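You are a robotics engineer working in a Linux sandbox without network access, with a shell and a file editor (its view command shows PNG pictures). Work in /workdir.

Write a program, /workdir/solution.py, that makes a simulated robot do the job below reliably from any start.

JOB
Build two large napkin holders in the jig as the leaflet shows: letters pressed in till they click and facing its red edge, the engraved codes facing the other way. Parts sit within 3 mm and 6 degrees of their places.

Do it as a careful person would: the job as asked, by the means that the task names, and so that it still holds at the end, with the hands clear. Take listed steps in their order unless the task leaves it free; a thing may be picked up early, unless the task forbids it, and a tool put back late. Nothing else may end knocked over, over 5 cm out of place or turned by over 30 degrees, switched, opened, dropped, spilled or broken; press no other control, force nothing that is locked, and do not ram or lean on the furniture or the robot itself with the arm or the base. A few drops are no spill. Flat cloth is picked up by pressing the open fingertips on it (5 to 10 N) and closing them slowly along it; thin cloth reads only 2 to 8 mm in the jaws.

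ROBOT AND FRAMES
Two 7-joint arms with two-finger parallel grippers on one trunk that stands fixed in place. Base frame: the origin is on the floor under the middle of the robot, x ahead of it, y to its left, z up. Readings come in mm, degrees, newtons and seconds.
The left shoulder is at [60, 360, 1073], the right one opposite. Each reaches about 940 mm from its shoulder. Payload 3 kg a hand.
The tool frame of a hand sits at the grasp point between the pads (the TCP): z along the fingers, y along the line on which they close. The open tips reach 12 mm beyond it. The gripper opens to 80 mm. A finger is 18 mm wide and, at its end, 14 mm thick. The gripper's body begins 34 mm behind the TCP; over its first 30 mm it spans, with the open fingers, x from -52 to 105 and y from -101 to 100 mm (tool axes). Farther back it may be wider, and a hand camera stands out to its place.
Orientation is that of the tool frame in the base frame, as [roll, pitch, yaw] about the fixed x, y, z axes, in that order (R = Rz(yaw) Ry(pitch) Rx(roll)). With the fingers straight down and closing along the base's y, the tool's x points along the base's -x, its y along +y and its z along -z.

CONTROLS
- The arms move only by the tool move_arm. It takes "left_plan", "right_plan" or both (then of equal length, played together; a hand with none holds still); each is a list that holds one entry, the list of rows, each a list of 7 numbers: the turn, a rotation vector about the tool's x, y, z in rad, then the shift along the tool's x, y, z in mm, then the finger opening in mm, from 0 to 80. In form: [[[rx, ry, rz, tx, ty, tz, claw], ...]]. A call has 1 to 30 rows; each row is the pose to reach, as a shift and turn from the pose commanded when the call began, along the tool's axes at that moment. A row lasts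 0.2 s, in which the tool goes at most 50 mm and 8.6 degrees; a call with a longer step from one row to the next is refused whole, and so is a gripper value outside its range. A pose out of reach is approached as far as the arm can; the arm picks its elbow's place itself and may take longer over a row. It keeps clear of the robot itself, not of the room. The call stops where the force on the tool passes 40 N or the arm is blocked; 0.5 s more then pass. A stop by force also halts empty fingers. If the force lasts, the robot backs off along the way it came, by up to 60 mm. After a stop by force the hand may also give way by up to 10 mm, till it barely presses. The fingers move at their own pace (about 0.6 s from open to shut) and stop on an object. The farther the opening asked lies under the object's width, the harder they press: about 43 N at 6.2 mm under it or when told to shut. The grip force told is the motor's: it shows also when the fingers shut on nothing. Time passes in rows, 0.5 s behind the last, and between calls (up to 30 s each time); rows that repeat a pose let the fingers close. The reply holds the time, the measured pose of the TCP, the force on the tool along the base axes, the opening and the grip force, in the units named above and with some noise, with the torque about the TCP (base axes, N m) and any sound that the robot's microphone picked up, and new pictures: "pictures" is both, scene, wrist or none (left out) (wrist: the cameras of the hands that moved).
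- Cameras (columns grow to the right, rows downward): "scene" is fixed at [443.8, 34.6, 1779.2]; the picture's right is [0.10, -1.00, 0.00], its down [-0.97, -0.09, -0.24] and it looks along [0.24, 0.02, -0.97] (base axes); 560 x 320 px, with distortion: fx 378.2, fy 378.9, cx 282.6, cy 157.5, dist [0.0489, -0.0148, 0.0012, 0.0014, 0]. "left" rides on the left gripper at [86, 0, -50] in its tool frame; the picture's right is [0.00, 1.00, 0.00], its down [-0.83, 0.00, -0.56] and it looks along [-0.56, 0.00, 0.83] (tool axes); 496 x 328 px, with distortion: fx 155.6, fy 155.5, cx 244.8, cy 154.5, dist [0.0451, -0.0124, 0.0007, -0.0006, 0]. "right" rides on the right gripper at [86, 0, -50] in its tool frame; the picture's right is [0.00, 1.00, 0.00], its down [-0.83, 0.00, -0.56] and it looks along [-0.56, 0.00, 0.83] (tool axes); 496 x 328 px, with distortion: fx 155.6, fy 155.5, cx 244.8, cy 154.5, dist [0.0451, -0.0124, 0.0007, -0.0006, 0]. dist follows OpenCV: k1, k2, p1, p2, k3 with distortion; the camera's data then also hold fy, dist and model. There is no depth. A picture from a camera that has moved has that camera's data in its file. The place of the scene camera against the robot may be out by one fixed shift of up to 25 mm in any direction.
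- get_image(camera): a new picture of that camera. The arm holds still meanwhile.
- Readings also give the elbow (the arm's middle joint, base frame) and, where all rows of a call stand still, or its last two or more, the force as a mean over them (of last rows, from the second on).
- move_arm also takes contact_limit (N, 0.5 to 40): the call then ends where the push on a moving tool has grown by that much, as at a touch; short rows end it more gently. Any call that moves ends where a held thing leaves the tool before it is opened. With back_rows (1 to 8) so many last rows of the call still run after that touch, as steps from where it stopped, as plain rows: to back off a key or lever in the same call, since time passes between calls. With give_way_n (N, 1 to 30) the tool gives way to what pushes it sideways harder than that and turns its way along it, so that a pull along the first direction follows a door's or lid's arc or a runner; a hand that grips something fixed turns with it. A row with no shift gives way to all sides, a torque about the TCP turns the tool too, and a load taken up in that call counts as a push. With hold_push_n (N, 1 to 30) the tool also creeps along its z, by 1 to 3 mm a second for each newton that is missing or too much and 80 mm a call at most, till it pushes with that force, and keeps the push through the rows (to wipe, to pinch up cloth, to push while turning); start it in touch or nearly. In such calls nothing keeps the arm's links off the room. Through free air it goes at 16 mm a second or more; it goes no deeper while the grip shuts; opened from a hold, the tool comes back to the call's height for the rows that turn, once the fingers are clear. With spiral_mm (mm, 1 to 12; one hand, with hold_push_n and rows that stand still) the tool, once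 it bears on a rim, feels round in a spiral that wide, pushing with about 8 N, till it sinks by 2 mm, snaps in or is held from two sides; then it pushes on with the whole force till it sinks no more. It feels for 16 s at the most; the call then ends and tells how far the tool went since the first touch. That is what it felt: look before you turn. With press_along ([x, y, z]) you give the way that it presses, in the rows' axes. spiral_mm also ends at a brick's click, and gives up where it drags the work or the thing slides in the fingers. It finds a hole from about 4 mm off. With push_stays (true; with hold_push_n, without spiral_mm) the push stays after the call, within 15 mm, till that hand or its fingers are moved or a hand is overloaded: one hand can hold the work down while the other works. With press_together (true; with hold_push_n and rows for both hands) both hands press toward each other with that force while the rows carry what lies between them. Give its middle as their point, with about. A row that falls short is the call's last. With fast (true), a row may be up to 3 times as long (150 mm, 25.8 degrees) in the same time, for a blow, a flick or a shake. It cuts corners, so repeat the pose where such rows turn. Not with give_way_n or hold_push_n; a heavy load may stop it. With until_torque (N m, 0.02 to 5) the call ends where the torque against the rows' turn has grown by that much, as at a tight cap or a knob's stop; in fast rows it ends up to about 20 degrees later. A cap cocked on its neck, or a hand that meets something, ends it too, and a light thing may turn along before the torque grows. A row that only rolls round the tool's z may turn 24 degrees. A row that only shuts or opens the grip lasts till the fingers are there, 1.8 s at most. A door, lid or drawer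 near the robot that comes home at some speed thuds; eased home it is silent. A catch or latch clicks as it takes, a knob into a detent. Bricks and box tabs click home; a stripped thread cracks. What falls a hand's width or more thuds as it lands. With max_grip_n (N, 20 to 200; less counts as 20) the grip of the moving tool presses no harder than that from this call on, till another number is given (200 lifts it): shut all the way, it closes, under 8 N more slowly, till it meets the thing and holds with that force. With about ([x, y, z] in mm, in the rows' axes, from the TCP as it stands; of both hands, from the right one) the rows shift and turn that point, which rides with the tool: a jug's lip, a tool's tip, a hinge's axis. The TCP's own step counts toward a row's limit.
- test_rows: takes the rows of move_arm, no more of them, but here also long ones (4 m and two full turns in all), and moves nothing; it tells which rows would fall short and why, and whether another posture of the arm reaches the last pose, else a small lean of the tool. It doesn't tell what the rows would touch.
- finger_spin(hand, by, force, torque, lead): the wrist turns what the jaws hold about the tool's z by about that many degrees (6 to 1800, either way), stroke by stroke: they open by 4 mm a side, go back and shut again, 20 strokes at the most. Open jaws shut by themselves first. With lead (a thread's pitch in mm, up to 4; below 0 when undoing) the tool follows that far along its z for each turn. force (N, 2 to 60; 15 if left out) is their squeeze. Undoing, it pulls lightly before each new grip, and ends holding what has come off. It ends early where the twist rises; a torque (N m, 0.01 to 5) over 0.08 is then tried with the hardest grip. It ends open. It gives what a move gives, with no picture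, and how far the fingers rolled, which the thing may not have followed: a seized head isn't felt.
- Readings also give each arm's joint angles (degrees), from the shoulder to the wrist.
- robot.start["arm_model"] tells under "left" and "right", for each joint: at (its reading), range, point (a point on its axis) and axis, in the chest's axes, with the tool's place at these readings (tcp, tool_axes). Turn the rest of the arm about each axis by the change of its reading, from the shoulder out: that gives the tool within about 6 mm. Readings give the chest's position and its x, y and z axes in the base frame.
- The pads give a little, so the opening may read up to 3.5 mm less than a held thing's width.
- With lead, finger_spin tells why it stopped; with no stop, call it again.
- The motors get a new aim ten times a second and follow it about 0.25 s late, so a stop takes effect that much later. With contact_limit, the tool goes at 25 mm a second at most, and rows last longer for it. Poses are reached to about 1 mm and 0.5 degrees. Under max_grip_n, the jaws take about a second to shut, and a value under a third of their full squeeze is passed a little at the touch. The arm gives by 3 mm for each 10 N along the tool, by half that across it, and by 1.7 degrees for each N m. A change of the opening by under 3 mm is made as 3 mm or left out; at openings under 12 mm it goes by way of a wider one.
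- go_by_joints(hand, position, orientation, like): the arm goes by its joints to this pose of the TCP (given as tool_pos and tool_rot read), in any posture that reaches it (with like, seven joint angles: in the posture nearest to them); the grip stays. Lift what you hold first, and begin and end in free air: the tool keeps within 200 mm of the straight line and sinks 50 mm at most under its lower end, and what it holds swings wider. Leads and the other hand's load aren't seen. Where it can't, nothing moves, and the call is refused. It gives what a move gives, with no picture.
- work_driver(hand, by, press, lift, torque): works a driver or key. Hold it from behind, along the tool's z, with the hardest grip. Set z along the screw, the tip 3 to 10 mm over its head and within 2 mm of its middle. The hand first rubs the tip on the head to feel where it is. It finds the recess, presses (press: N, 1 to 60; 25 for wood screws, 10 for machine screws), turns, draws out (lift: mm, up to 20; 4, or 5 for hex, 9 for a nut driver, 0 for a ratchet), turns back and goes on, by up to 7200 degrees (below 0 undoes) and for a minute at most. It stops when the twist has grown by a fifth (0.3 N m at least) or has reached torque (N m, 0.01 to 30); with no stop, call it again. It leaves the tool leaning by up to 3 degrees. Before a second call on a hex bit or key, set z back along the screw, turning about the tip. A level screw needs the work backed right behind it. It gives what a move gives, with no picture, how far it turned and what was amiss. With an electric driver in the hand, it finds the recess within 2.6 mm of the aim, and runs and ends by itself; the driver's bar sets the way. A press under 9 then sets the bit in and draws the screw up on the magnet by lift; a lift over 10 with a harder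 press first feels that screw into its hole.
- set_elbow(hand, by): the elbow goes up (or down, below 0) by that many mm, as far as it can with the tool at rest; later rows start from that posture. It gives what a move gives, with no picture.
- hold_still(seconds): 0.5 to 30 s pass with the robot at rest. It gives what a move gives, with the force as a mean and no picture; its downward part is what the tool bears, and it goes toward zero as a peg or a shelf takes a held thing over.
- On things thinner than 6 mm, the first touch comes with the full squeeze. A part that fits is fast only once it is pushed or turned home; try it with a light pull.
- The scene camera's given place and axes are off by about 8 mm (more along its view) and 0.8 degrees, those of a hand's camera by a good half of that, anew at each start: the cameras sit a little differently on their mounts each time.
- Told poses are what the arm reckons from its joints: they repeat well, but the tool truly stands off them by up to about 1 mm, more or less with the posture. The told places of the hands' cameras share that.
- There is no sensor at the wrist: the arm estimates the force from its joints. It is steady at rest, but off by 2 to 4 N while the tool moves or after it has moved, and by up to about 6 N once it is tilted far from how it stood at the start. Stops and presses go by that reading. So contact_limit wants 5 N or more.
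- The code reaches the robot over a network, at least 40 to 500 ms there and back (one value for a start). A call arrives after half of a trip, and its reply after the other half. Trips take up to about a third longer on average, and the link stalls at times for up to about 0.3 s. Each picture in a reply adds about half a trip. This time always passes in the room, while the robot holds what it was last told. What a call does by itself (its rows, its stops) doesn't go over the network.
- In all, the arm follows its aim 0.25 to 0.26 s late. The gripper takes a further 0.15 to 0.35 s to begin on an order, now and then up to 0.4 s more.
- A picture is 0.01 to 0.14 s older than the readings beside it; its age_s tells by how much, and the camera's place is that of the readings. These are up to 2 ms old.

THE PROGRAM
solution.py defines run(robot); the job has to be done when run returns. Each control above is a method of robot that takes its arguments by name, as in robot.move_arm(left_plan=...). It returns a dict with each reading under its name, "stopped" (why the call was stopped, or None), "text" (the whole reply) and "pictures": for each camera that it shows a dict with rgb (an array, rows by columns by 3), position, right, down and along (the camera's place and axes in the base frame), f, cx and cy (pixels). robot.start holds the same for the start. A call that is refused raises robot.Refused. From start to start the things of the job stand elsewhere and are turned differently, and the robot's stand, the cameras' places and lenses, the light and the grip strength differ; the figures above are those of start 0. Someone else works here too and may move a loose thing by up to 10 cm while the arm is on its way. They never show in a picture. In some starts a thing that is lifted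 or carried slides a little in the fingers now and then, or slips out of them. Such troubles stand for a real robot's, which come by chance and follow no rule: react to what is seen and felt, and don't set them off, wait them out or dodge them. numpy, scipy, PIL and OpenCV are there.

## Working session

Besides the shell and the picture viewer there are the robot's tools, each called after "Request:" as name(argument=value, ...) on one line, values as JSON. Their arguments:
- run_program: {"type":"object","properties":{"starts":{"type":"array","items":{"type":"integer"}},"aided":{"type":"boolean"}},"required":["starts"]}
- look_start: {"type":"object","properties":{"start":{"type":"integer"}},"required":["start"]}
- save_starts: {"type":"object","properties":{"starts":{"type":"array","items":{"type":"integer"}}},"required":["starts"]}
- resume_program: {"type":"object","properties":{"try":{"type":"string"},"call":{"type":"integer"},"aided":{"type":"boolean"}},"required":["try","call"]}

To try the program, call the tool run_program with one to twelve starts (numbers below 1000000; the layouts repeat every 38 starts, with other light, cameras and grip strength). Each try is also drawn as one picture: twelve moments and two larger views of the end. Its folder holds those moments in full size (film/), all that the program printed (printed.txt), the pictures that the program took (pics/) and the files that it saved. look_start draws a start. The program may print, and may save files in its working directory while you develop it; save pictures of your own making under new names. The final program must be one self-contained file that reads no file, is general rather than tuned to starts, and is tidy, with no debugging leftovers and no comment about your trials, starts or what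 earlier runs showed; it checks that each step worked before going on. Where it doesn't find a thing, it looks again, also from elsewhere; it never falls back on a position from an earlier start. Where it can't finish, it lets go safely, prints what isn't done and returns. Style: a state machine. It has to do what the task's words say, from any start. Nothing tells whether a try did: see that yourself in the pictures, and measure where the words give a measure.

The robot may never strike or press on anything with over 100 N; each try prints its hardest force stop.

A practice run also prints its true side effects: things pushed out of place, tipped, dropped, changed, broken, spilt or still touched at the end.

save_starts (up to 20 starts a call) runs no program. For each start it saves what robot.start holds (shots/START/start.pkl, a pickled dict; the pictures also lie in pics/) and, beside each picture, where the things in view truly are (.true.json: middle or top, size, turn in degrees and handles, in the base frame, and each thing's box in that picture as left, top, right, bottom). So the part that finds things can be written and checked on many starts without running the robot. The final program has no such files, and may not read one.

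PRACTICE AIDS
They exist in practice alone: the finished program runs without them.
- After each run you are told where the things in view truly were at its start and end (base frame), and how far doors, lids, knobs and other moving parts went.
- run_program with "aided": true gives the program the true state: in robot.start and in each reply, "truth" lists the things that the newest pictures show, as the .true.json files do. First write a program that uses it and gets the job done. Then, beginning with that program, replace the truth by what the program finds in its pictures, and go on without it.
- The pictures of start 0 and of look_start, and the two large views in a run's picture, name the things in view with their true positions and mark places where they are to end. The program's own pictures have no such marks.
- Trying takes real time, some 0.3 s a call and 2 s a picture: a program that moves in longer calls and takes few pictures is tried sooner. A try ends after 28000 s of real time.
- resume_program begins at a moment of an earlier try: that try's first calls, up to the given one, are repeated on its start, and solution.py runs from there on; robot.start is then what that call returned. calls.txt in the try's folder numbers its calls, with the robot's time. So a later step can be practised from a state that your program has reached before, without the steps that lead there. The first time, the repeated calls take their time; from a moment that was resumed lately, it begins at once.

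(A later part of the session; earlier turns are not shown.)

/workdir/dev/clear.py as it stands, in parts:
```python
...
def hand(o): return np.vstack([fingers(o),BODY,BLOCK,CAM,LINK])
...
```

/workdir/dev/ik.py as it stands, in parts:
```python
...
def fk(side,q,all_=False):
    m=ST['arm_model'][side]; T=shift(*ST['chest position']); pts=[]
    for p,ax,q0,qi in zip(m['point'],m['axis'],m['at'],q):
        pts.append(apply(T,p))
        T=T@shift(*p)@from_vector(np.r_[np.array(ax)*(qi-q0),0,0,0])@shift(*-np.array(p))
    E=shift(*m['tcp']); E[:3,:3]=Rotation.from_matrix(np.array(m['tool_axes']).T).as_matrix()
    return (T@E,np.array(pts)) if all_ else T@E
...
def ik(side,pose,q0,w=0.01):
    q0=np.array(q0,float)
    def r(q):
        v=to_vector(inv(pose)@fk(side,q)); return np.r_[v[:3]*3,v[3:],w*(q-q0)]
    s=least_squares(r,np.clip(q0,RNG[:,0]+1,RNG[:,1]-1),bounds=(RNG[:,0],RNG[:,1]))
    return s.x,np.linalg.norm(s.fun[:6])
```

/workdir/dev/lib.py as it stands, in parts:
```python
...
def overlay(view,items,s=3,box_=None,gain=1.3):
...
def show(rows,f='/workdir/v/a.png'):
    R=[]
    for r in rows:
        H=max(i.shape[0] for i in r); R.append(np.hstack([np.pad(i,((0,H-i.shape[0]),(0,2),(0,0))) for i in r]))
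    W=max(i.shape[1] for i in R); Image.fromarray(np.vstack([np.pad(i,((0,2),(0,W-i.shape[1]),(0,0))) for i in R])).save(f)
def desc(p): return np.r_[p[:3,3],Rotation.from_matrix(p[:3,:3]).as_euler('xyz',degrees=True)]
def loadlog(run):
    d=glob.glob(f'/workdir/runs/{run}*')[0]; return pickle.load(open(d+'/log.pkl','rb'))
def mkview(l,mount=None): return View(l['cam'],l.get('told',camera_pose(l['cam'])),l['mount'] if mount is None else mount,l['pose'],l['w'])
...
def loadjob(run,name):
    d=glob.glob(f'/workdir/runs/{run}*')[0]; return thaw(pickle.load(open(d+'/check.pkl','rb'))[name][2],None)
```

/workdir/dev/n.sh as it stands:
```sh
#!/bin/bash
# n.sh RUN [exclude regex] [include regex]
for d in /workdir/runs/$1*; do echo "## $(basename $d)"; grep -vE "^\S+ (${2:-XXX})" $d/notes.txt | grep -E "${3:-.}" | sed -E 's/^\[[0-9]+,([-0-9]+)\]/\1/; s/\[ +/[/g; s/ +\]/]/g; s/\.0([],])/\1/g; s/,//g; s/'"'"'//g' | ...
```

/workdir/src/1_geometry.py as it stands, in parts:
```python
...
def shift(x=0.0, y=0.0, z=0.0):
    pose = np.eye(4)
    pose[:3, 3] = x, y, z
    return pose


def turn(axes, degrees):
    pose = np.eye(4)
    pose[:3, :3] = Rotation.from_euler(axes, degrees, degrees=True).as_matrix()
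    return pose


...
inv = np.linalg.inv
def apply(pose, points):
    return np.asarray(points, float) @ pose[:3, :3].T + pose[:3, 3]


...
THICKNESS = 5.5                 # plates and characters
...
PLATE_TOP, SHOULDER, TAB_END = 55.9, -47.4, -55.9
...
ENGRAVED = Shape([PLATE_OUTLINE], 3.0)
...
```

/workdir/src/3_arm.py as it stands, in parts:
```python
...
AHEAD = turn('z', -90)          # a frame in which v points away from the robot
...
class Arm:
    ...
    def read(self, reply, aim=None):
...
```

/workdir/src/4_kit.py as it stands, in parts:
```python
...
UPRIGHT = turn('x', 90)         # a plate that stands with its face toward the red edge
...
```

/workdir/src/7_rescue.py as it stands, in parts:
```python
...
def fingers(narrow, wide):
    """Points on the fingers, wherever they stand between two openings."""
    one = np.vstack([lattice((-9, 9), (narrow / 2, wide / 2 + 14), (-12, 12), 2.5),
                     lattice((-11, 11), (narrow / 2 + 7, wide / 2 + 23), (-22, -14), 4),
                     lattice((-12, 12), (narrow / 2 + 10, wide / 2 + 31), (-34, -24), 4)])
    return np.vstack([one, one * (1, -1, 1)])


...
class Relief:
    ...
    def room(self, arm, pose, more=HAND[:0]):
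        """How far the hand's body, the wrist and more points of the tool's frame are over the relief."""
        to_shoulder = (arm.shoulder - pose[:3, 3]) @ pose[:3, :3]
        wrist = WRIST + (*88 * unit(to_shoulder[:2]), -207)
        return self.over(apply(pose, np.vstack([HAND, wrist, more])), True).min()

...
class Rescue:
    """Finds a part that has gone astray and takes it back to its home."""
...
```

View /workdir/start0/pics/000_scene.png

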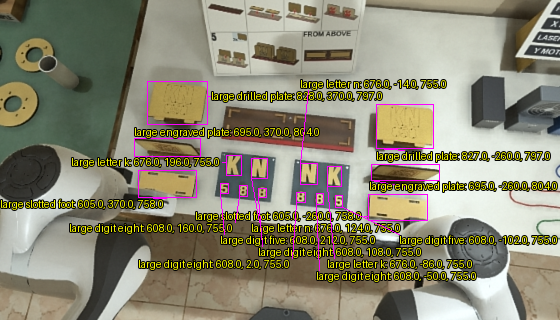

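```bash
cd /workdir; ls runs | tail -8; ls runs/069_start7* runs/069_start7*/film; W=220 dev/n.sh 069_start7 'XXX' | head -60; grep -n "def install" -A32 src_old_0200/4*.py | head -80
```

```text
067_start6
067_start8
068_start17
068_start5
069_start17
069_start26
069_start5
069_start7
runs/069_start7:
calls.txt
check.pkl
film
film.png
log.pkl
notes.txt
pics
printed.txt
solution.py

runs/069_start7/film:
00_0s.png
01_51s.png
02_101s.png
03_182s.png
04_294s.png
05_462s.png
06_668s.png
07_823s.png
08_1014s.png
09_1317s.png
10_1623s.png
11_1980s.png
## 069_start7
-1 == SURVEY 0
-1 joints left [6. -1. 10. 129. 0. 52. -119.] 4.0
-1 joints right [16. -1. 0. 129. -0. 52. -119.] 4.0
0 jig 0.96 0.99
11 touch 0.40 [-2.4 2.5 8.3]
11 mount [0.51 0.13 0.25 0.2 -4.62 4.61] 0.11 22
13 pocket [755.34 199.38 753.53 -0.29 -0.12 -90.18] 0.98
13 joints left [2. -1. 14. 129. 0. 52. -120.] 2.7
24 touch -0.00 [-0.5 -2. 5.8]
24 mount [-0.1 0.02 0.14 -0.19 3.13 0.82] 0.11 22
26 pocket [755.06 10. 753.4 -0.15 0.17 -90.07] 0.93
26 == SEARCH:left_N 164
26 joints right [29. -1. -14. 129. -0. 52. -119.] 2.4
29 examine left N [-7.81 11.94 -0.62 0.22 -0.34 0.06] 0.89
29 == RESTOCK:left_N 186
29 grasp left 0 0.09 0.10 [-0. 0. 0. -0.12] 1125
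29 seize left N 37.70 38.60
29 laid 0.48 [-0.6 0.7 0.]
29 joints left [-5. -1. 20. 129. 0. 52. -120.] 2.0
29 == SEARCH:right_N 229
32 examine right N [-7.18 11.64 -0.5 0.06 -0.5 -0.15] 0.90
32 == RESTOCK:right_N 242
32 grasp right 90 0.01 0.01 [-0. -0. 0. 90.22] 1294
32 joints left [36. -1. -20. 129. -0. 52. -119.] 4.1
32 seize right N 51.60 52.40
32 laid 3.09 [-0.6 2.8 2.1]
32 joints right [27. -1. -12. 129. -0. 52. -120.] 2.0
32 == FIND:left_foot 309
33 find left foot [0.66 0.11 -0.7 -0.04 -0.03 0.16] 1.00 0
33 == TAKE:left_foot 316
34 find left foot [-0.23 0.56 0.44 -0.02 -0.04 0.29] 1.00 0
34 seize left foot 57.10 58.00
34 == INSTALL:left_foot 337
35 held [-0.4 -0.5 0.74 1.13 0.03 -0.03] 0.84
35 ! move_arm stopped in row 5 (left hand): the force on the tool passed its limit at 51 N (the readings are from after the stop); the commanded pose is now the measured one
35 MOVE FAILED target [754.62 204.03 790.32 176.83 20.04 88.83] at [658. 229.1 797.7 176.7 18.7 98.] q [15.9 34.2 -4.3 115.8 44.5 27.1 -108.4]
35 FAILED INSTALL left foot the left arm did not get to its pose (stopped in row 5 (left hand): the force on the tool passed its limit at 51 N (the readings are from after the stop); the commanded pose is now the measure
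35 == RECOVER:left_foot 342
35 == INSTALL:left_foot+ 343
36 held [-0. -0.02 -0.01 0.11 -0.02 0.07] 0.89
36 ! move_arm stopped in row 5 (left hand): the force on the tool passed its limit at 46 N (the readings are from after the stop); the commanded pose is now the measured one
36 MOVE FAILED target [754.66 204.02 790.33 176.95 20.02 88.8] at [659.2 227.9 796.5 177.6 17.8 98.8] q [16.6 34.6 -4.9 115.1 42.6 27.8 -105.7]
36 FAILED INSTALL left foot the left arm did not get to its pose (stopped in row 5 (left hand): the force on the tool passed its limit at 46 N (the readings are from after the stop); the commanded pose is now the measure
36 == RECOVER:left_foot+ 348
36 == INSTALL:left_foot++ 350
37 held [0.08 0.02 -0.01 -0.01 -0.05 -0.01] 0.90
37 ! move_arm stopped in row 5 (left hand): the force on the tool passed its limit at 50 N (the readings are from after the stop); the commanded pose is now the measured one
37 MOVE FAILED target [754.64 204.09 790.35 176.94 19.97 88.81] at [663.2 227.5 797.2 176.7 18.1 100.1] q [16.4 34.8 -4.5 115. 43.5 26.4 -105.2]
37 FAILED INSTALL left foot the left arm did not get to its pose (stopped in row 5 (left hand): the force on the tool passed its limit at 50 N (the readings are from after the stop); the commanded pose is now the measure
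37 == RECOVER:left_foot++ 355
37 == INSTALL:left_foot+++ 356
38 held [0.01 -0.08 -0.01 -0.09 -0. -0.13] 0.90
38 ! move_arm stopped in row 5 (left hand): the force on the tool passed its limit at 60 N (the readings are from after the stop); the commanded pose is now the measured one
38 MOVE FAILED target [754.69 204.1 790.35 176.84 19.97 88.9] at [676.7 230.3 795.8 177.3 18.4 99.] q [15. 36.4 -4.2 111.9 41.7 28.8 -105.2]
38 FAILED INSTALL left foot the left arm did not get to its pose (stopped in row 5 (left hand): the force on the tool passed its limit at 60 N (the readings are from after the stop); the commanded pose is now the measure
38 == RECOVER:left_foot+++ 360
38 == INSTALL:left_foot++++ 361
39 held [0.03 -0. 0. 0. -0.02 -0.03] 0.87
40 held [0.18 -0. -0.01 -0.13 -0.06 -0.06] 0.80
```

```bash
cd /workdir; for s in 17 5 26; do W=260 dev/n.sh 069_start$s 'XXX' | grep -n -A14 "FIND:.*engraved" | grep -v "==.*RECOVER" | cut -c1-230 | head -34; echo; done; grep -n "class EngravedPlate" -A75 src_old_0200/5*.py | sed -n 20,75p
```

```text
380:120 == FIND:left_engraved_plate 1743
381-120 joints right [12. -1. 4. 129. 0. 52. -119.] 1.9
382-122 find left engraved plate [5.6 -1.28 0.12 0.28 0.03 -0.2] 0.72 0
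383-122 == TAKE:left_engraved_plate 1765
384-122 joints left [47. 43. -48. 87. -5. 66. 98.] 7.0
385-122 joints right [24. -8. -7. 147. -148. 33. -22.] 4.2
386-123 seize left engraved plate 5.20 5.50
387-123 == INSTALL:left_engraved_plate 1803
388-124 front [-0.24 0.61 -0.16 0.16 -0.62 0.12] 0.85 1
389-124 rear [1.95 0.01 0.4 0.02 0.04 0.45] 0.52
390-124 insert 0.00 0.00 [-0.01 -0.27 4.07 5.1 0.15 0.22] [1.8 2.4 3.5]
391-125 rear [-0.02 -0.93 -0.02 -0.17 0.01 0.2] 0.83
392:125 == FIND:right_engraved_plate 1823
393-125 joints left [0. -1. 16. 129. 0. 52. -119.] 3.8
394-127 find right engraved plate [-3.29 -0.55 0.18 0.29 0.13 0.17] 0.67 0
395-127 == TAKE:right_engraved_plate 1840
396-127 ! move_arm right hand out of reach approached as far as the arm can: row 1 (row 1: joint 5 6 at its end (1 is at the shoulder); short by 22.0 mm and 0.0 degrees)
397-127 off [0.04 0.4 0.13 -24.47 -0.55 49.38]
398-127 ! move_arm right hand out of reach approached as far as the arm can: row 1 (row 1: joint 5 6 at its end (1 is at the shoulder); short by 20.0 mm and 1.0 degrees)
399-127 off [0.14 0.9 0.13 -21.7 0.85 41.3]
400-127 MOVE FAILED target [666.91 -235.25 980. 180. -25. 0.05] at [664.7 -236.1 933.4 -179.8 -25.9 -0.1] q [31. 34.7 -25. 90.3 -164.4 -32.7 2.]
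401-127 FAILED TAKE right engraved plate the right arm did not get to its pose (out of reach)
403:127 == FIND:right_engraved_plate+ 1844
404-129 find right engraved plate [-1.42 -1.4 0.34 0.07 -0.01 0.44] 0.66 0
405-129 == TAKE:right_engraved_plate+ 1850
406-129 ! move_arm right hand out of reach approached as far as the arm can: row 1 (row 1: joint 5 6 at its end (1 is at the shoulder); short by 23.0 mm and 0.0 degrees)
407-129 off [0.38 0.49 -0.37 -24.87 0.03 51.19]
408-129 ! move_arm right hand out of reach approached as far as the arm can: row 1 (row 1: joint 5 6 at its end (1 is at the shoulder); short by 20.0 mm and 1.0 degrees)
409-129 off [0.23 0.99 0.17 -22.27 0.4 42.92]
410-129 MOVE FAILED target [667.59 -239.04 980. -179.81 -24.71 0.1] at [665.3 -239.3 931.7 -179.5 -25.7 -0.1] q [30.1 34.8 -24.7 90.3 -163.6 -32.7 0.6]
411-129 FAILED TAKE right engraved plate the right arm did not get to its pose (out of reach)
413:129 == FIND:right_engraved_plate++ 1853
414-131 find right engraved plate [0.8 1.04 -0.28 0.03 -0.03 -0.32] 0.64 0
415-131 == TAKE:right_engraved_plate++ 1859

287:125 == FIND:left_engraved_plate 1349
288-125 joints right [13. -1. 2. 129. 0. 52. -120.] 5.3
289-127 find left engraved plate [8.72 -0.82 0.2 0.12 0.13 -0.26] 0.67 0
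290-127 == TAKE:left_engraved_plate 1368
291-127 joints left [56. 10. -50. 125. -32. 57. 116.] 7.0
292-127 joints right [23. -8. -6. 148. -148. 33. -22.] 4.4
293-128 seize left engraved plate 5.20 5.50
294-128 ! move_arm left hand out of reach approached as far as the arm can: row 18 (row 18: joint 5 6 at its end (1 is at the shoulder); short by 4.0 mm and 3.0 degrees)
295-128 ! move_arm left hand out of reach approached as far as the arm can: row 1 (row 1: joint 5 6 at its end (1 is at the shoulder); short by 11.0 mm and 7.0 degrees)
296-128 off [-27.96 0.08 -38.71 20.84 -117.16 -12.07]
297-128 ! move_arm left hand out of reach approached as far as the arm can: row 1 (row 1: joint 5 6 at its end (1 is at the shoulder); short by 18.0 mm and 7.0 degrees)
298-128 off [-28.01 -0.3 -38.03 20. -115.55 -10.87]
299-128 MOVE FAILED target [728.77 417.5 916.67 180. 35. 89.31] at [613.5 441.5 914.1 178.9 35.7 135.9] q [-54. 39.3 39.5 101. -163.7 -32.7 98.9]
300-128 FAILED TAKE left engraved plate the left arm did not get to its pose (out of reach)

168:76 == FIND:left_engraved_plate 719
169-76 joints right [40. -1. -24. 129. -0. 52. -119.] 4.3
170-78 find left engraved plate [1.83 0.19 -2.92 -3.91 0.14 0.75] 0.66 0
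171-78 == TAKE:left_engraved_plate 734
172-78 joints left [61. 39. -46. 90. -8. 70. 114.] 6.9
173-78 joints right [28. -8. -10. 148. -147. 34. -23.] 4.3
174-79 seize left engraved plate 5.10 5.50
175-79 == INSTALL:left_engraved_plate 777
176-80 held [-6.26 9.45 2.38 -11.38 -0.66 3.98] 0.11 0
177-80 ! move_arm right hand out of reach approached as far as the arm can: row 1 (row 1: the arm would meet the other arm; short by 38.0 mm and 0.0 degrees)
178-80 off [-0.06 -0.05 0.18 -33.31 5.32 18.56]
179-80 ! move_arm right hand out of reach approached as far as the arm can: row 1 (row 1: the arm would meet the other arm; short by 39.0 mm and 0.0 degrees)
180-80 off [-0.06 -0.05 0.18 -33.17 5.33 18.59]
181-80 MOVE FAILED target [652.91 -57.29 885. -164.91 -59.89 0.22] at [653. -57.6 846.6 -164.7 -59.8 -0.1] q [27.8 32.9 -0.2 112.8 -160.9 27.6 -3.3]
182-80 FAILED INSTALL left engraved plate the right arm did not get to its pose (out of reach)
--
229:85 == FIND:right_engraved_plate 808
230-85 ! move_arm stopped in row 3 (left hand): the force on the tool passed its limit at 47 N (the readings are from after the stop) (hand on the other arm); the commanded pose is now the measured one
231-85 MOVE FAILED target [560. 220. 1010. 150.35 31.32 73.58] at [760.3 -155. 1064.6 150.4 32.4 78.] q [34.1 45.6 2.1 66.2 25.1 29.8 -75.8]
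232-85 FAILED FIND right engraved plate the left arm did not get to its pose (stopped in row 3 (left hand): the force on the tool passed its limit at 47 N (the readings are from after the stop) (hand on the other arm); the command
234-85 off [-0.72 5.82 -3.66 -21.91 -7.71 -9.44]
235-85 ! move_arm stopped in row 2 (left hand): the force on the tool passed its limit at 41 N (the readings are from after the stop) (hand on the other arm); the commanded pose is now the measured one
236-85 MOVE FAILED target [699. -54.7 990.5 -106.4 -41.8 -62.3] at [679.9 -42.6 985. -105. -46.2 -66.2] q [-7.8 26.5 39.1 118.9 -155.7 46.7 11.6]
237-85 FAILED RECOVER right engraved plate the right arm did not get to its pose (stopped in row 2 (left hand): the force on the tool passed its limit at 41 N (the readings are from after the stop) (hand on the other arm); the com
239-85 off [0.32 1.49 -2.75 -2.48 5.82 1.98]
240:85 == FIND:right_engraved_plate+ 815
241-85 ! move_arm stopped in row 3 (right hand): the force on the tool passed its limit at 62 N (the readings are from after the stop) (hand on the other arm); the commanded pose is now the measured one
242-85 MOVE FAILED target [560. 220. 1010. 150.4 32.4 78.] at [737.7 -115. 1086.4 151.9 33.6 84.7] q [34. 35. 1. 81.1 26. 24.8 -71.9]
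243-85 FAILED FIND right engraved plate the left arm did not get to its pose (stopped in row 3 (right hand): the force on the tool passed its limit at 62 N (the readings are from after the stop) (hand on the other arm); the comman
245-85 off [-1.01 4.55 -3.33 -23.43 -8.09 -13.44]
246-85 ! move_arm stopped in row 2 (left hand): the force on the tool passed its limit at 41 N (the readings are from after the stop) (hand on the other arm); the commanded pose is now the measured one
247-85 MOVE FAILED target [679.9 -42.6 1025. -105. -46.2 -66.2] at [663.9 -29.8 1023. -101.6 -49.6 -71.7] q [-13.6 23.8 48.4 121.8 -148.9 51.9 3.5]
248-85 FAILED RECOVER right engraved plate the right arm did not get to its pose (stopped in row 2 (left hand): the force on the tool passed its limit at 41 N (the readings are from after the stop) (hand on the other arm); the com
250-85 off [-0.05 0.56 -1.49 -15.08 11.97 2.5]
```

```bash
cd /workdir; cat dev/ik.py; cat dev/q7.py | head -40; cat runs/069_start7*/printed.txt | tail -5
```

```text
exec(open('/workdir/dev/clear.py').read())
from scipy.optimize import least_squares
ST=FakeRobot.start
def fk(side,q,all_=False):
    m=ST['arm_model'][side]; T=shift(*ST['chest position']); pts=[]
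    for p,ax,q0,qi in zip(m['point'],m['axis'],m['at'],q):
        pts.append(apply(T,p))
        T=T@shift(*p)@from_vector(np.r_[np.array(ax)*(qi-q0),0,0,0])@shift(*-np.array(p))
    E=shift(*m['tcp']); E[:3,:3]=Rotation.from_matrix(np.array(m['tool_axes']).T).as_matrix()
    return (T@E,np.array(pts)) if all_ else T@E
RNG=np.array(ST['arm_model']['left']['range'])
def ik(side,pose,q0,w=0.01):
    q0=np.array(q0,float)
    def r(q):
        v=to_vector(inv(pose)@fk(side,q)); return np.r_[v[:3]*3,v[3:],w*(q-q0)]
    s=least_squares(r,np.clip(q0,RNG[:,0]+1,RNG[:,1]-1),bounds=(RNG[:,0],RNG[:,1]))
    return s.x,np.linalg.norm(s.fun[:6])
exec(open('/workdir/dev/ik.py').read())
np.set_printoptions(precision=0,suppress=True,linewidth=200)
H=hand(30)[::5]
A=np.array((10,30,10,115,0,55,-150.)); B=np.array((30,30,-5,125,-135,40,-20.))
for steps in ([(0,10,0),(0.5,55,30),(1,80,0)],[(0,10,0),(0.35,45,30),(0.7,70,25),(1,80,0)],[(0.15,25,30),(0.6,65,30),(1,85,0)]):
  print(steps)
  for F,cy in [(505,105),(505,-105),(655,55),(655,-55),(605,-105)]:
    jig=shift(F+200.5,cy,748)@AHEAD; Q=[];P=[]
    for s,t,h in steps:
        p=jig@shift(-100,-150,62)@turn('z',h)@L.hand(0,t); q,e=ik('left',p,A+(B-A)*s,0.003); Q.append(q); P.append(p)
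    T=[fk('left',a+(b-a)*t) for a,b in zip(Q,Q[1:]) for t in np.linspace(0,1,11)]
    tcp=np.array([apply(inv(jig),t[:3,3]) for t in T])-(-100,-150,62); pts=np.vstack([apply(inv(jig)@t,H) for t in T])
    low=pts[pts[:,2]<118]
    print(F,cy,*Q,'tcp',tcp.min(0),tcp.max(0),'low',low.min(0),low.max(0)[:2])
install (left foot): the left arm did not get to its pose (stopped in row 5 (left hand): the force on the tool passed its limit at 60 N (the readings are from after the stop); the commanded pose is now the measured one)
install (right foot): the right arm did not get to its pose (stopped in row 5 (right hand): the force on the tool passed its limit at 48 N (the readings are from after the stop); the commanded pose is now the measured one)
install (right foot): the right arm did not get to its pose (stopped in row 5 (right hand): the force on the tool passed its limit at 56 N (the readings are from after the stop); the commanded pose is now the measured one)
install (right foot): the right arm did not get to its pose (stopped in row 3 (right hand): the force on the tool passed its limit at 46 N (the readings are from after the stop); the commanded pose is now the measured one)
Both napkin holders are built.
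```

```bash
cd /workdir; for d in runs/0[3-6]*; do f=$d/notes.txt; [ -f $f ] || f=$d/printed.txt; grep -E -i "slipped|left the tool|thud|has slid" $f | head -3 | cut -c1-170 | sed "s|^|$(basename $d) |"; done | head -70
```

```text
032_start36 MOVE FAILED target [512.68   9.86 803.82 180.    30.     0.42] at [513.5  10.  804.4 179.9  30.2   0.5] q [  47.5   41.8  -16.9   98.3   28.7   71.  -164. ] stopped in ro
032_start36 <run_path>.Failed: the left arm did not get to its pose (stopped in row 2 (left hand): the held thing left the tool; the commanded pose is now the measured one)
035_start36 [293,50]   ! move_arm heard: thud | stopped in row 3 (left hand): the held thing left the tool; the commanded pose is now the measured one
035_start36 [293,50] FAILED the left arm did not get to its pose (stopped in row 3 (left hand): the held thing left the tool; the commanded pose is now the measured one)
037_start11 [259,50]   ! go_by_joints heard: thud | stopped (left hand): the held thing left the tool; the commanded pose is now the measured one
037_start11 [259,50] FAILED the left arm was stopped (stopped (left hand): the held thing left the tool; the commanded pose is now the measured one)
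037_start36 [319,57]   ! go_by_joints heard: thud | stopped (left hand): the held thing left the tool; the commanded pose is now the measured one
037_start36 [319,57] FAILED the left arm was stopped (stopped (left hand): the held thing left the tool; the commanded pose is now the measured one)
037_start5 [159,37]   ! move_arm stopped in row 2 (right hand): the held thing left the tool; the commanded pose is now the measured one
037_start5 [159,37] FAILED the right arm did not get to its pose (stopped in row 2 (right hand): the held thing left the tool; the commanded pose is now the measured one)
039_start11 [70,21]   ! move_arm stopped in row 8 (left hand): the held thing left the tool; the commanded pose is now the measured one
039_start11 [70,21] lost the left arm did not get to its pose (stopped in row 8 (left hand): the held thing left the tool; the commanded pose is now the measured one) 0.00 127.30
039_start11 [139,36]   ! go_by_joints heard: thud | stopped (left hand): the held thing left the tool; the commanded pose is now the measured one
039_start5 [145,37]   ! move_arm stopped in row 3 (left hand): the held thing left the tool; the commanded pose is now the measured one
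039_start5 [145,37] lost the left arm did not get to its pose (stopped in row 3 (left hand): the held thing left the tool; the commanded pose is now the measured one) 0.00 232.10
039_start5 [147,38]   ! move_arm heard: thud, thud
041_start12 [310,115]   ! move_arm stopped in row 7 (right hand): the held thing left the tool; the commanded pose is now the measured one
047_start20 [539,82]   ! move_arm stopped in row 7 (left hand): the held thing left the tool; the commanded pose is now the measured one
047_start20 [539,82] FAILED the left arm did not get to its pose (stopped in row 7 (left hand): the held thing left the tool; the commanded pose is now the measured one)
048_start20 [320,15]   ! move_arm stopped in row 4 (left hand): the held thing left the tool; the commanded pose is now the measured one
048_start20 [320,15] FAILED the left arm did not get to its pose (stopped in row 4 (left hand): the held thing left the tool; the commanded pose is now the measured one)
049_start20 [62,16]   ! move_arm heard: thud | stopped in row 4 (left hand): the held thing left the tool; the commanded pose is now the measured one
049_start20 [63,16]   ! move_arm heard: thud
050_start20 [72,19]   ! move_arm stopped in row 8 (left hand): the held thing left the tool; the commanded pose is now the measured one
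050_start20 [127,28]   ! move_arm stopped in row 2 (left hand): the held thing left the tool; the commanded pose is now the measured one
050_start20 [302,63]   ! move_arm stopped in row 10 (right hand): the held thing left the tool; the commanded pose is now the measured one
050_start27 [56,16]   ! move_arm heard: thud | stopped in row 9 (left hand): the held thing left the tool; the commanded pose is now the measured one
050_start27 [57,16]   ! move_arm heard: thud
050_start27 [164,32]   ! move_arm heard: thud | stopped in row 9 (left hand): the held thing left the tool; the commanded pose is now the measured one
051_start20 [239,55]   ! move_arm stopped in row 4 (left hand): the held thing left the tool; the commanded pose is now the measured one
051_start20 [239,55] H (0, 9.5, 5.3, -28) (0, 200) LOST  held thing left the tool; the commanded pose is now the measured one) 0.00
051_start20 [577,129]   ! move_arm right hand out of reach, approached as far as the arm can: row 6 (row 6: the arm is stretched; short by 7.0 mm and 0.0 degrees) | heard: thud | sto
052_start27 [429,56]   ! move_arm stopped in row 17 (left hand): the held thing left the tool; the commanded pose is now the measured one
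057_start27 [369,75]   ! move_arm heard: thud
059_start27 [409,47]   ! move_arm stopped in row 6 (left hand): the held thing left the tool; the commanded pose is now the measured one
060_start20 [317,3]   ! go_by_joints heard: thud
062_start0 [92,23]   ! go_by_joints heard: thud
062_start0 [211,51]   ! move_arm stopped in row 2 (right hand): the held thing left the tool; the commanded pose is now the measured one
062_start0 [211,51] C 5C FAILED the right arm did not get to its pose (stopped in row 2 (right hand): the held thing left the tool; the commanded pose is now the measured one)
062_start9 [340,75]   ! move_arm stopped in row 2 (right hand): the held thing left the tool; the commanded pose is now the measured one
063_start1 [110,26]   ! go_by_joints heard: thud | stopped (left hand): the held thing left the tool; the commanded pose is now the measured one
063_start1 [110,26] C top FAILED the left arm was stopped (stopped (left hand): the held thing left the tool; the commanded pose is now the measured one)
063_start1 [208,43]   ! move_arm heard: thud
063_start9 [371,83]   ! move_arm stopped in row 3 (right hand): the held thing left the tool; the commanded pose is now the measured one
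065_start17 [501,86] CHAR FAILED N the N has slid in the fingers
066_start17 [432,89] CHAR FAILED 5 the 5 has slid in the fingers
066_start17 [622,129] CHAR FAILED right 8 the right 8 has slid in the fingers
066_start17 [1038,205] CHAR FAILED 5 the 5 has slid in the fingers
066_start9 [1145,237] CHAR FAILED right 8 the right 8 has slid in the fingers
066_start9 [1151,238]   ! move_arm heard: thud | stopped in row 5 (right hand): the held thing left the tool; the commanded pose is now the measured one
066_start9 [1151,238] FAILED the right arm did not get to its pose (stopped in row 5 (right hand): the held thing left the tool; the commanded pose is now the measured one)
067_start10 [238,47]   ! move_arm heard: thud | stopped in row 7 (right hand): the held thing left the tool; the commanded pose is now the measured one
067_start10 [238,47] FAILED the right arm did not get to its pose (stopped in row 7 (right hand): the held thing left the tool; the commanded pose is now the measured one)
067_start13 [394,68]   ! move_arm stopped in row 6 (left hand): the held thing left the tool; the commanded pose is now the measured one
067_start13 [394,68] CHAR FAILED right 8 the left arm did not get to its pose (stopped in row 6 (left hand): the held thing left the tool; the commanded pose is now the measured one)
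067_start19 [779,134]   ! move_arm stopped in row 3 (right hand): the held thing left the tool; the commanded pose is now the measured one
067_start19 [779,134] FAILED the right arm did not get to its pose (stopped in row 3 (right hand): the held thing left the tool; the commanded pose is now the measured one)
067_start25 [1062,176] CHAR FAILED N the N has slid in the fingers
067_start3 [445,76] CHAR FAILED K the K has slid in the fingers
067_start3 [456,77]   ! move_arm stopped in row 4 (left hand): the held thing left the tool; the commanded pose is now the measured one
067_start4 [494,82] CHAR FAILED N the N has slid in the fingers
067_start4 [503,83]   ! move_arm heard: thud | stopped in row 6 (left hand): the held thing left the tool; the commanded pose is now the measured one
067_start4 [503,83] FAILED the left arm did not get to its pose (stopped in row 6 (left hand): the held thing left the tool; the commanded pose is now the measured one)
067_start8 [655,102]   ! go_by_joints heard: thud | stopped (right hand): the held thing left the tool; the commanded pose is now the measured one
067_start8 [655,102] CHAR FAILED right 8 the right arm was stopped (stopped (right hand): the held thing left the tool; the commanded pose is now the measured one)
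067_start8 [656,102]   ! move_arm heard: thud
069_start26 [340,64]   ! move_arm stopped in row 2 (left hand): the held thing left the tool; the commanded pose is now the measured one
069_start26 [340,64] FAILED RECOVER right drilled plate it slipped out of the left hand
069_start5 [214,43]   ! move_arm stopped in row 2 (right hand): the held thing left the tool; the commanded pose is now the measured one
069_start5 [214,43] FAILED TAKE right foot it slipped out of the right hand
```

```bash
cd /workdir; W=210 dev/n.sh 069_start17 'XXX' | grep -A40 "INSTALL:left_5 " | grep -vE "^[0-9]+ (plate|joints|before|end)" | cut -c1-210 | head -40; python3 - <<'E'
exec(open('/workdir/dev/lib.py').read())
L=loadlog('069_start17')
print(L[60]['truth'][0])
E
```

```text
71 == INSTALL:left_5 747
73 in hand [-0. -0.4 -0. 0.6] 0.88 17.80
74 hang 6.00 force 3.40 kin 7.42 depth 8.29
75 hang 3.71 force 6.40 kin 5.63 depth 7.02
75 push 1 3 3 1 5 5 8 12 15 17 22 24 27 33 w -15.50 
75 push 3 7 4 7 7 12 13 18 22 25 30 32 w -14.50 
75 push -1 0 1 4 7 10 13 19 22 25 30 33 w -14.50 
75 FAILED INSTALL left 5 it did not click
75 == RECOVER:left_5 848
75 == SEARCH:left_5 862
76 off [-2.74 0.09 0.67 -6.27 10.16 -20.84]
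76 ! move_arm stopped in row 2 (left hand): the force on the tool passed its limit at 46 N (the readings are from after the stop); the commanded pose is now the measured one
76 MOVE FAILED target [808.51 113.86 845.36 164.5 14.48 86.03] at [815.1 113.5 869.9 161.2 14.4 85.3] q [1.8 51.1 19.5 81.8 -8.1 28.1 -74.3]
76 FAILED SEARCH left 5 the left arm did not get to its pose (stopped in row 2 (left hand): the force on the tool passed its limit at 46 N (the readings are from after the stop); the commanded pose is now the m
76 == RECOVER:left_5+ 889
76 == SEARCH:left_5+ 890
77 off [-2.71 -0.04 0.73 -5.43 10.83 -20.02]
77 ! move_arm stopped in row 2 (left hand): the force on the tool passed its limit at 57 N (the readings are from after the stop); the commanded pose is now the measured one
77 MOVE FAILED target [808.51 113.86 845.36 164.5 14.48 86.03] at [815.9 114.9 869.7 161.2 14.4 85.3] q [19.1 49.2 -2.1 81. 21.6 29.7 -91.2]
77 FAILED SEARCH left 5 the left arm did not get to its pose (stopped in row 2 (left hand): the force on the tool passed its limit at 57 N (the readings are from after the stop); the commanded pose is now the m
77 == RECOVER:left_5++ 908
77 == SEARCH:left_5++ 909
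78 off [-2.51 0.06 0.76 -6.4 10.2 -20.15]
78 ! move_arm stopped in row 2 (left hand): the force on the tool passed its limit at 46 N (the readings are from after the stop); the commanded pose is now the measured one
78 MOVE FAILED target [808.51 113.86 845.36 164.5 14.48 86.03] at [815.5 112.9 869.5 161.2 14.3 85.1] q [20.1 49.3 -3.2 80.8 22.8 30. -91.9]
{'name': 'large slotted foot', 'centre': [855.0, 149.0, 753.0], 'size': [150.0, 58.0, 9.0], 'yaw': -90.0, 'tilt': 0, 'foot_top_z': [749.0, 758.0]}
```

```bash
cd /workdir; cat > dev/a1.py <<'E'
exec(open('/workdir/dev/lib.py').read())
job=loadjob('069_start17','SEARCH:left_5')
r=Rescue(job.part,job.kits,job.parts)
print([(p.name,p.status.name,desc(p.pose).round()) for p in job.parts[:5]])
arm=job.arms[0]
T=shift(808.51,113.86,845.36)@turn('xyz',(164.5,14.48,86.03))
print(r.relief.room(arm,T,fingers(80,80)))
L=loadlog('069_start17')
show([[overlay(mkview(L[i]),[],2) for i in (75,76)]])
E
python3 dev/a1.py
```

```text
[('left foot', 'FITTED', array([855., 150., 758.,  -0.,  -0., -90.])), ('right foot', 'FITTED', array([855., -40., 758.,  -0.,  -0., -90.])), ('left drilled plate', 'FITTED', array([830., 150., 807.,  90.,   0., -90.])), ('right drilled plate', 'FITTED', array([830., -40., 806.,  90.,   0., -90.])), ('left first 8', 'FITTED', array([825., 173., 786.,  90.,   0., -90.]))]
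16.973808766330194
```

View /workdir/v/a.png

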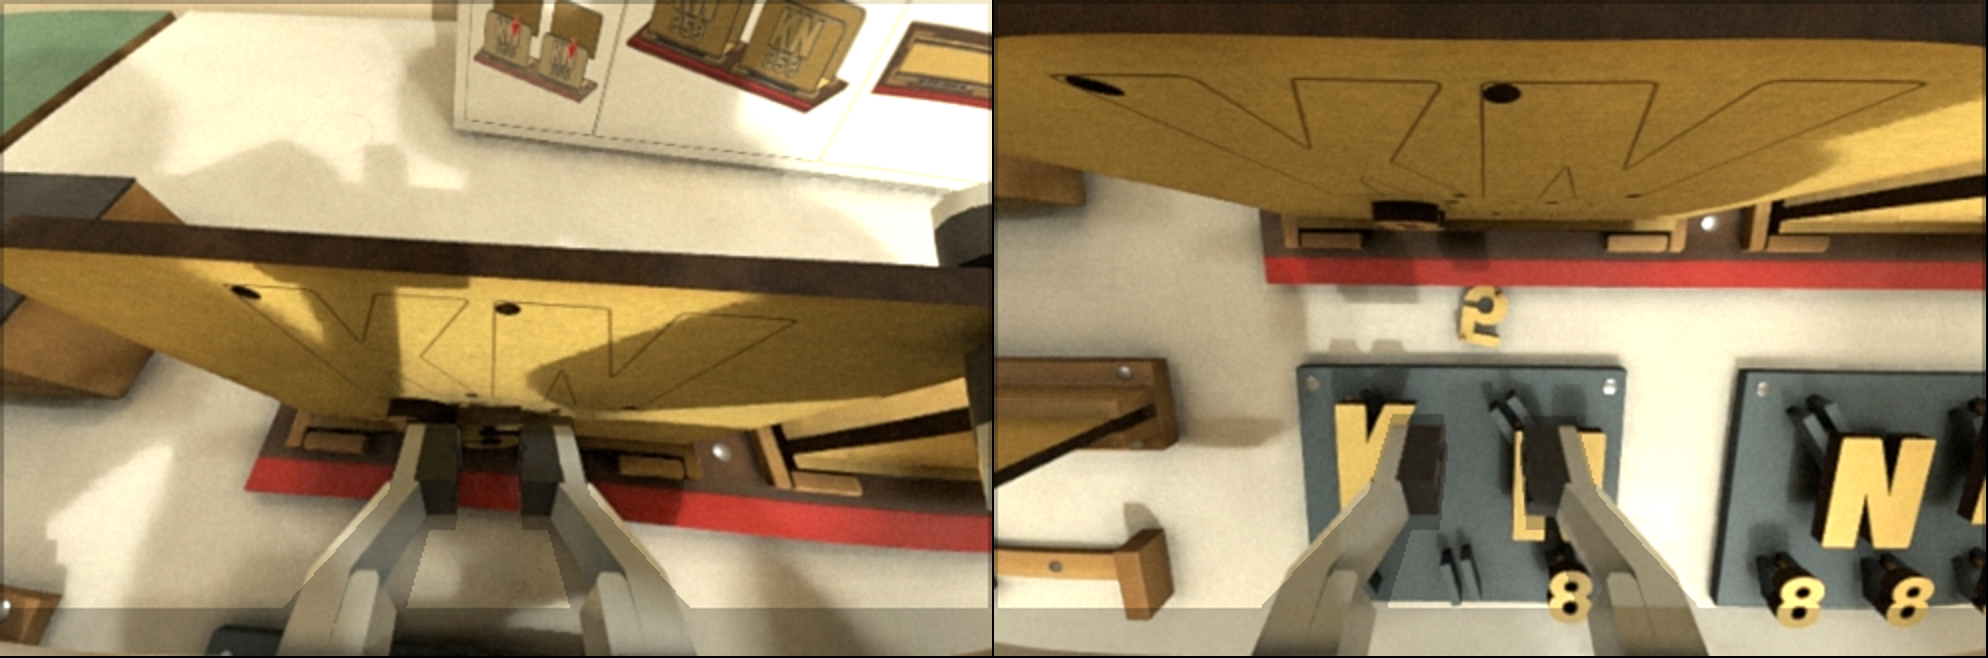

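```bash
cd /workdir; cat dev/clear.py | head -30; cat > dev/a2.py <<'E'
exec(open('/workdir/dev/ik.py').read())
np.set_printoptions(precision=0,suppress=True,linewidth=200)
A=np.array((45, 35, -38, 110, -20, 52, 110.)); B=np.array((15,20,0,120,45,35,-105.))
held=inv(shift(-48, PLATE_TOP - 8, -THICKNESS / 2) @ inv(UPRIGHT) @ L.hand(90, 0, 35))
P=apply(held,ENGRAVED.points)
for steps in ([0,.5,1],[0,.25,.5,.75,1]):
  print(steps)
  for F,cy in [(505,105),(505,-105),(655,55),(655,-55),(605,-105)]:
    jig=shift(F+200.5,cy,748)@AHEAD; Q=[]
    for s in steps:
        p=jig@shift(-300,-130,212)@L.hand(180*s-90,0,70*s-35); q,e=ik('left',p,A+(B-A)*s,0.003); Q.append(q)
    T=[fk('left',a+(b-a)*t) for a,b in zip(Q,Q[1:]) for t in np.linspace(0,1,11)]
    tcp=np.array([apply(inv(jig),t[:3,3]) for t in T])-(-300,-130,212); pts=np.vstack([apply(inv(jig)@t,P) for t in T])
    low=pts[pts[:,2]<118]
    print(F,cy,*Q[::len(Q)//2],'tcp',tcp.min(0),tcp.max(0),'low',low.min(0),low.max(0)[:2])
E
python3 dev/a2.py
```

```text
exec(open('/workdir/dev/lib.py').read())
from scipy.spatial import cKDTree, ConvexHull
def surf(corners,step=4.0):
    corners=np.array(corners,float); h=ConvexHull(corners); out=[]
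    for s in h.simplices:
        a,b,c=corners[s]; n=int(max(np.linalg.norm(b-a),np.linalg.norm(c-a),np.linalg.norm(c-b))/step)+1
        i,j=np.mgrid[:n+1,:n+1]; m=i+j<=n; out.append(a+np.outer(i[m]/n,b-a)+np.outer(j[m]/n,c-a))
    p=np.vstack(out); _,k=np.unique(np.round(p/step*1.2),axis=0,return_index=True); return np.vstack([p[k],corners])
def bx(x,y,z): return [(a,b,c) for a in x for b in y for c in z]
def fingers(o):
    P=[]
    for s in (-1,1):
        P.append(surf(bx((-9,9),(s*o/2,s*(o/2+14)),(-9,12)),2))
        P.append(surf(bx((-9.5,9.5),(s*(o/2+7),s*(o/2+14)),(-9,))+bx((-12,12),(s*(o/2+12),s*(o/2+31)),(-36,)),3))
    return np.vstack(P)
BODY=surf(bx((-20,20),(-101,101),(-34,))+bx((-31,31),(-101,101),(-100,-107)))
BLOCK=surf(bx((-52,-29),(-17,17),(-44,-81)))
CAM=np.vstack([surf([(x,y,z) for x,z in ((94,-49),(111,-70),(94,-83),(77,-62)) for y in (-12,12)]),surf(bx((25,90),(-6,6),(-62,-78)))])
LINK=surf([(43*np.cos(a),43*np.sin(a),z) for a in np.arange(16)*np.pi/8 for z in (-107,-260)],6)
PARTS=dict(body=BODY,block=BLOCK,cam=CAM,link=LINK)
def hand(o): return np.vstack([fingers(o),BODY,BLOCK,CAM,LINK])
def boxdist(p,lo,hi):
    d=np.maximum(np.array(lo)-p,p-np.array(hi)); return np.where((d<0).all(1),d.max(1),np.linalg.norm(np.maximum(d,0),axis=1)).min()
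class FakeRobot:
    start=pickle.load(open('/workdir/shots/36/start.pkl','rb'))
L,R=Arm(FakeRobot,'left'),Arm(FakeRobot,'right')
LAYOUTS=[(505,-45),(505,-95),(505,105),(505,5),(555,-45),(555,-95),(555,105),(555,5),(555,55),(605,-45),(605,-95),(605,105),(605,5),(605,55),(655,-45),(655,5),(655,55)]
SEATS=dict(K=(-20.32,24.74),N=(19.27,24.47),f=(-0.73,-20.9),l=(-23.12,-20.84),r=(21.9,-20.84))
def tipgrip(arm,u,v,d,t): return by_corner(shift(u,v,-d)@arm.hand(0,t),1 if t<0 else -1) if t else shift(u,v,-d)@arm.hand(0,0)@shift(0,0,-12)
[0, 0.5, 1]
505 105 [ 51.   9. -47. 130. -37.  52. 119.] [  16.    4.  -21.  132.    2.   44. -186.] [  -2.    9.  -13.  125.   41.   63. -130.] tcp [ -6.  -9. -11.] [3. 0. 0.] low [-421. -218.   47.] [-179.  -48.]
505 -105 [ 80.  27. -57. 117. -11.  63. 119.] [  24.    7.   -6.  127.    1.   46. -163.] [  11.    7.   -1.  130.   50.   48. -116.] tcp [ -5.  -9. -40.] [1. 0. 0.] low [-421. -219.   19.] [-179.  -43.]
655 55 [ 40.  36. -38.  96. -16.  60. 105.] [  -3.   27.    4.   98.   -2.   55. -178.] [  -4.   30.   -5.   94.   41.   67. -118.] tcp [ -4.  -8. -31.] [ 0. -0. -0.] low [-421. -218.   29.] [-179.  -43.]
655 -55 [ 45.  40. -34.  87. -13.  69. 111.] [   4.   28.    7.   96.   -4.   56. -168.] [   4.   29.   -2.   97.   42.   60. -112.] tcp [ -8.  -8. -32.] [ 1. -0. -0.] low [-421. -218.   28.] [-179.  -41.]
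605 -105 [ 52.  35. -35.  95. -15.  69. 117.] [  10.   22.    6.  106.   -3.   53. -163.] [   8.   22.   -0.  109.   45.   54. -111.] tcp [ -6.  -8. -29.] [ 2. -0. -0.] low [-421. -218.   31.] [-179.  -41.]
[0, 0.25, 0.5, 0.75, 1]
505 105 [ 51.   9. -47. 130. -37.  52. 119.] [  16.    4.  -21.  132.    2.   44. -186.] [  -2.    9.  -13.  125.   41.   63. -130.] tcp [ -9. -23. -72.] [3. 0. 0.] low [-421. -235.  -13.] [-179.  -64.]
505 -105 [ 80.  27. -57. 117. -11.  63. 119.] [  24.    7.   -6.  127.    1.   46. -163.] [  11.    7.   -1.  130.   50.   48. -116.] tcp [ -86.  -56. -153.] [1. 0. 0.] low [-487. -278.  -94.] [-179.  -84.]
655 55 [ 40.  36. -38.  96. -16.  60. 105.] [  -3.   27.    4.   98.   -2.   55. -178.] [  -4.   30.   -5.   94.   41.   67. -118.] tcp [-26. -25. -87.] [ 0. -0.  0.] low [-432. -237.  -28.] [-179.  -67.]
655 -55 [ 45.  40. -34.  87. -13.  69. 111.] [   4.   28.    7.   96.   -4.   56. -168.] [   4.   29.   -2.   97.   42.   60. -112.] tcp [ -86.  -45. -143.] [ 1. -0.  0.] low [-482. -264.  -85.] [-179.  -84.]
605 -105 [ 52.  35. -35.  95. -15.  69. 117.] [  10.   22.    6.  106.   -3.   53. -163.] [   8.   22.   -0.  109.   45.   54. -111.] tcp [-114.  -55. -167.] [ 1. -0.  0.] low [-507. -278. -108.] [-179.  -84.]
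```

```bash
cd /workdir; sed -i 's/L.hand(180\*s-90,0,70\*s-35)/L.hand(270-180*s,0,70*s-35)/; s/for steps in (\[0,.5,1\],\[0,.25,.5,.75,1\])/for steps in ([0,1],[0,.5,1])/; s/B=np.array((15,20,0,120,45,35,-105.))/B=np.array((10,20,-5,115,45,55,-115.))/' dev/a2.py; python3 dev/a2.py
```

```text
[0, 1]
505 105 [ 51.   9. -47. 130. -37.  52. 119.] [  -1.    9.  -14.  125.   41.   63. -130.] tcp [-12. -29. -26.] [ 0.  0. -0.] low [-421. -236.   32.] [-179.  -77.]
505 -105 [ 80.  27. -57. 117. -11.  63. 119.] [  13.    7.   -3.  130.   50.   48. -116.] tcp [ -3. -25. -56.] [10.  0. -0.] low [-421. -243.    4.] [-179.  -73.]
655 55 [ 40.  36. -38.  96. -16.  60. 105.] [  -1.   31.   -9.   94.   43.   68. -119.] tcp [ -9. -20. -39.] [ 0. -0. -0.] low [-421. -230.   20.] [-179.  -61.]
655 -55 [ 45.  40. -34.  87. -13.  69. 111.] [   7.   29.   -6.   97.   44.   61. -113.] tcp [ -5. -17. -40.] [ 3. -0. -0.] low [-421. -227.   20.] [-179.  -59.]
605 -105 [ 52.  35. -35.  95. -15.  69. 117.] [  11.   22.   -4.  109.   46.   54. -112.] tcp [ -2. -19. -38.] [ 7. -0. -0.] low [-421. -226.   21.] [-179.  -62.]
[0, 0.5, 1]
505 105 [ 51.   9. -47. 130. -37.  52. 119.] [ 23.   4. -28. 132.   3.  44.  -7.] [  -1.    9.  -14.  125.   41.   63. -130.] tcp [ -7.  -9. -10.] [ 3.  0. -0.] low [-421. -193.   59.] [-179.  -47.]
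505 -105 [ 80.  27. -57. 117. -11.  63. 119.] [ 36.   7. -18. 127.   3.  46.  15.] [  13.    7.   -3.  130.   50.   48. -116.] tcp [ -4.  -7. -32.] [ 1.  0. -0.] low [-421. -201.   41.] [-179.  -43.]
655 55 [ 40.  36. -38.  96. -16.  60. 105.] [ 21.  29. -24.  98.  13.  56.  -8.] [  -1.   31.   -9.   94.   43.   68. -119.] tcp [ -2.  -5. -11.] [ 0. -0. -0.] low [-421. -192.   59.] [-179.  -47.]
655 -55 [ 45.  40. -34.  87. -13.  69. 111.] [ 28.  30. -22.  95.  13.  57.   2.] [   7.   29.   -6.   97.   44.   61. -113.] tcp [ -1.  -5. -11.] [ 0. -0. -0.] low [-421. -191.   59.] [-179.  -46.]
605 -105 [ 52.  35. -35.  95. -15.  69. 117.] [ 34.  23. -21. 105.  10.  53.   8.] [  11.   22.   -4.  109.   46.   54. -112.] tcp [ -1.  -5. -12.] [ 1.  0. -0.] low [-421. -192.   58.] [-179.  -46.]
```

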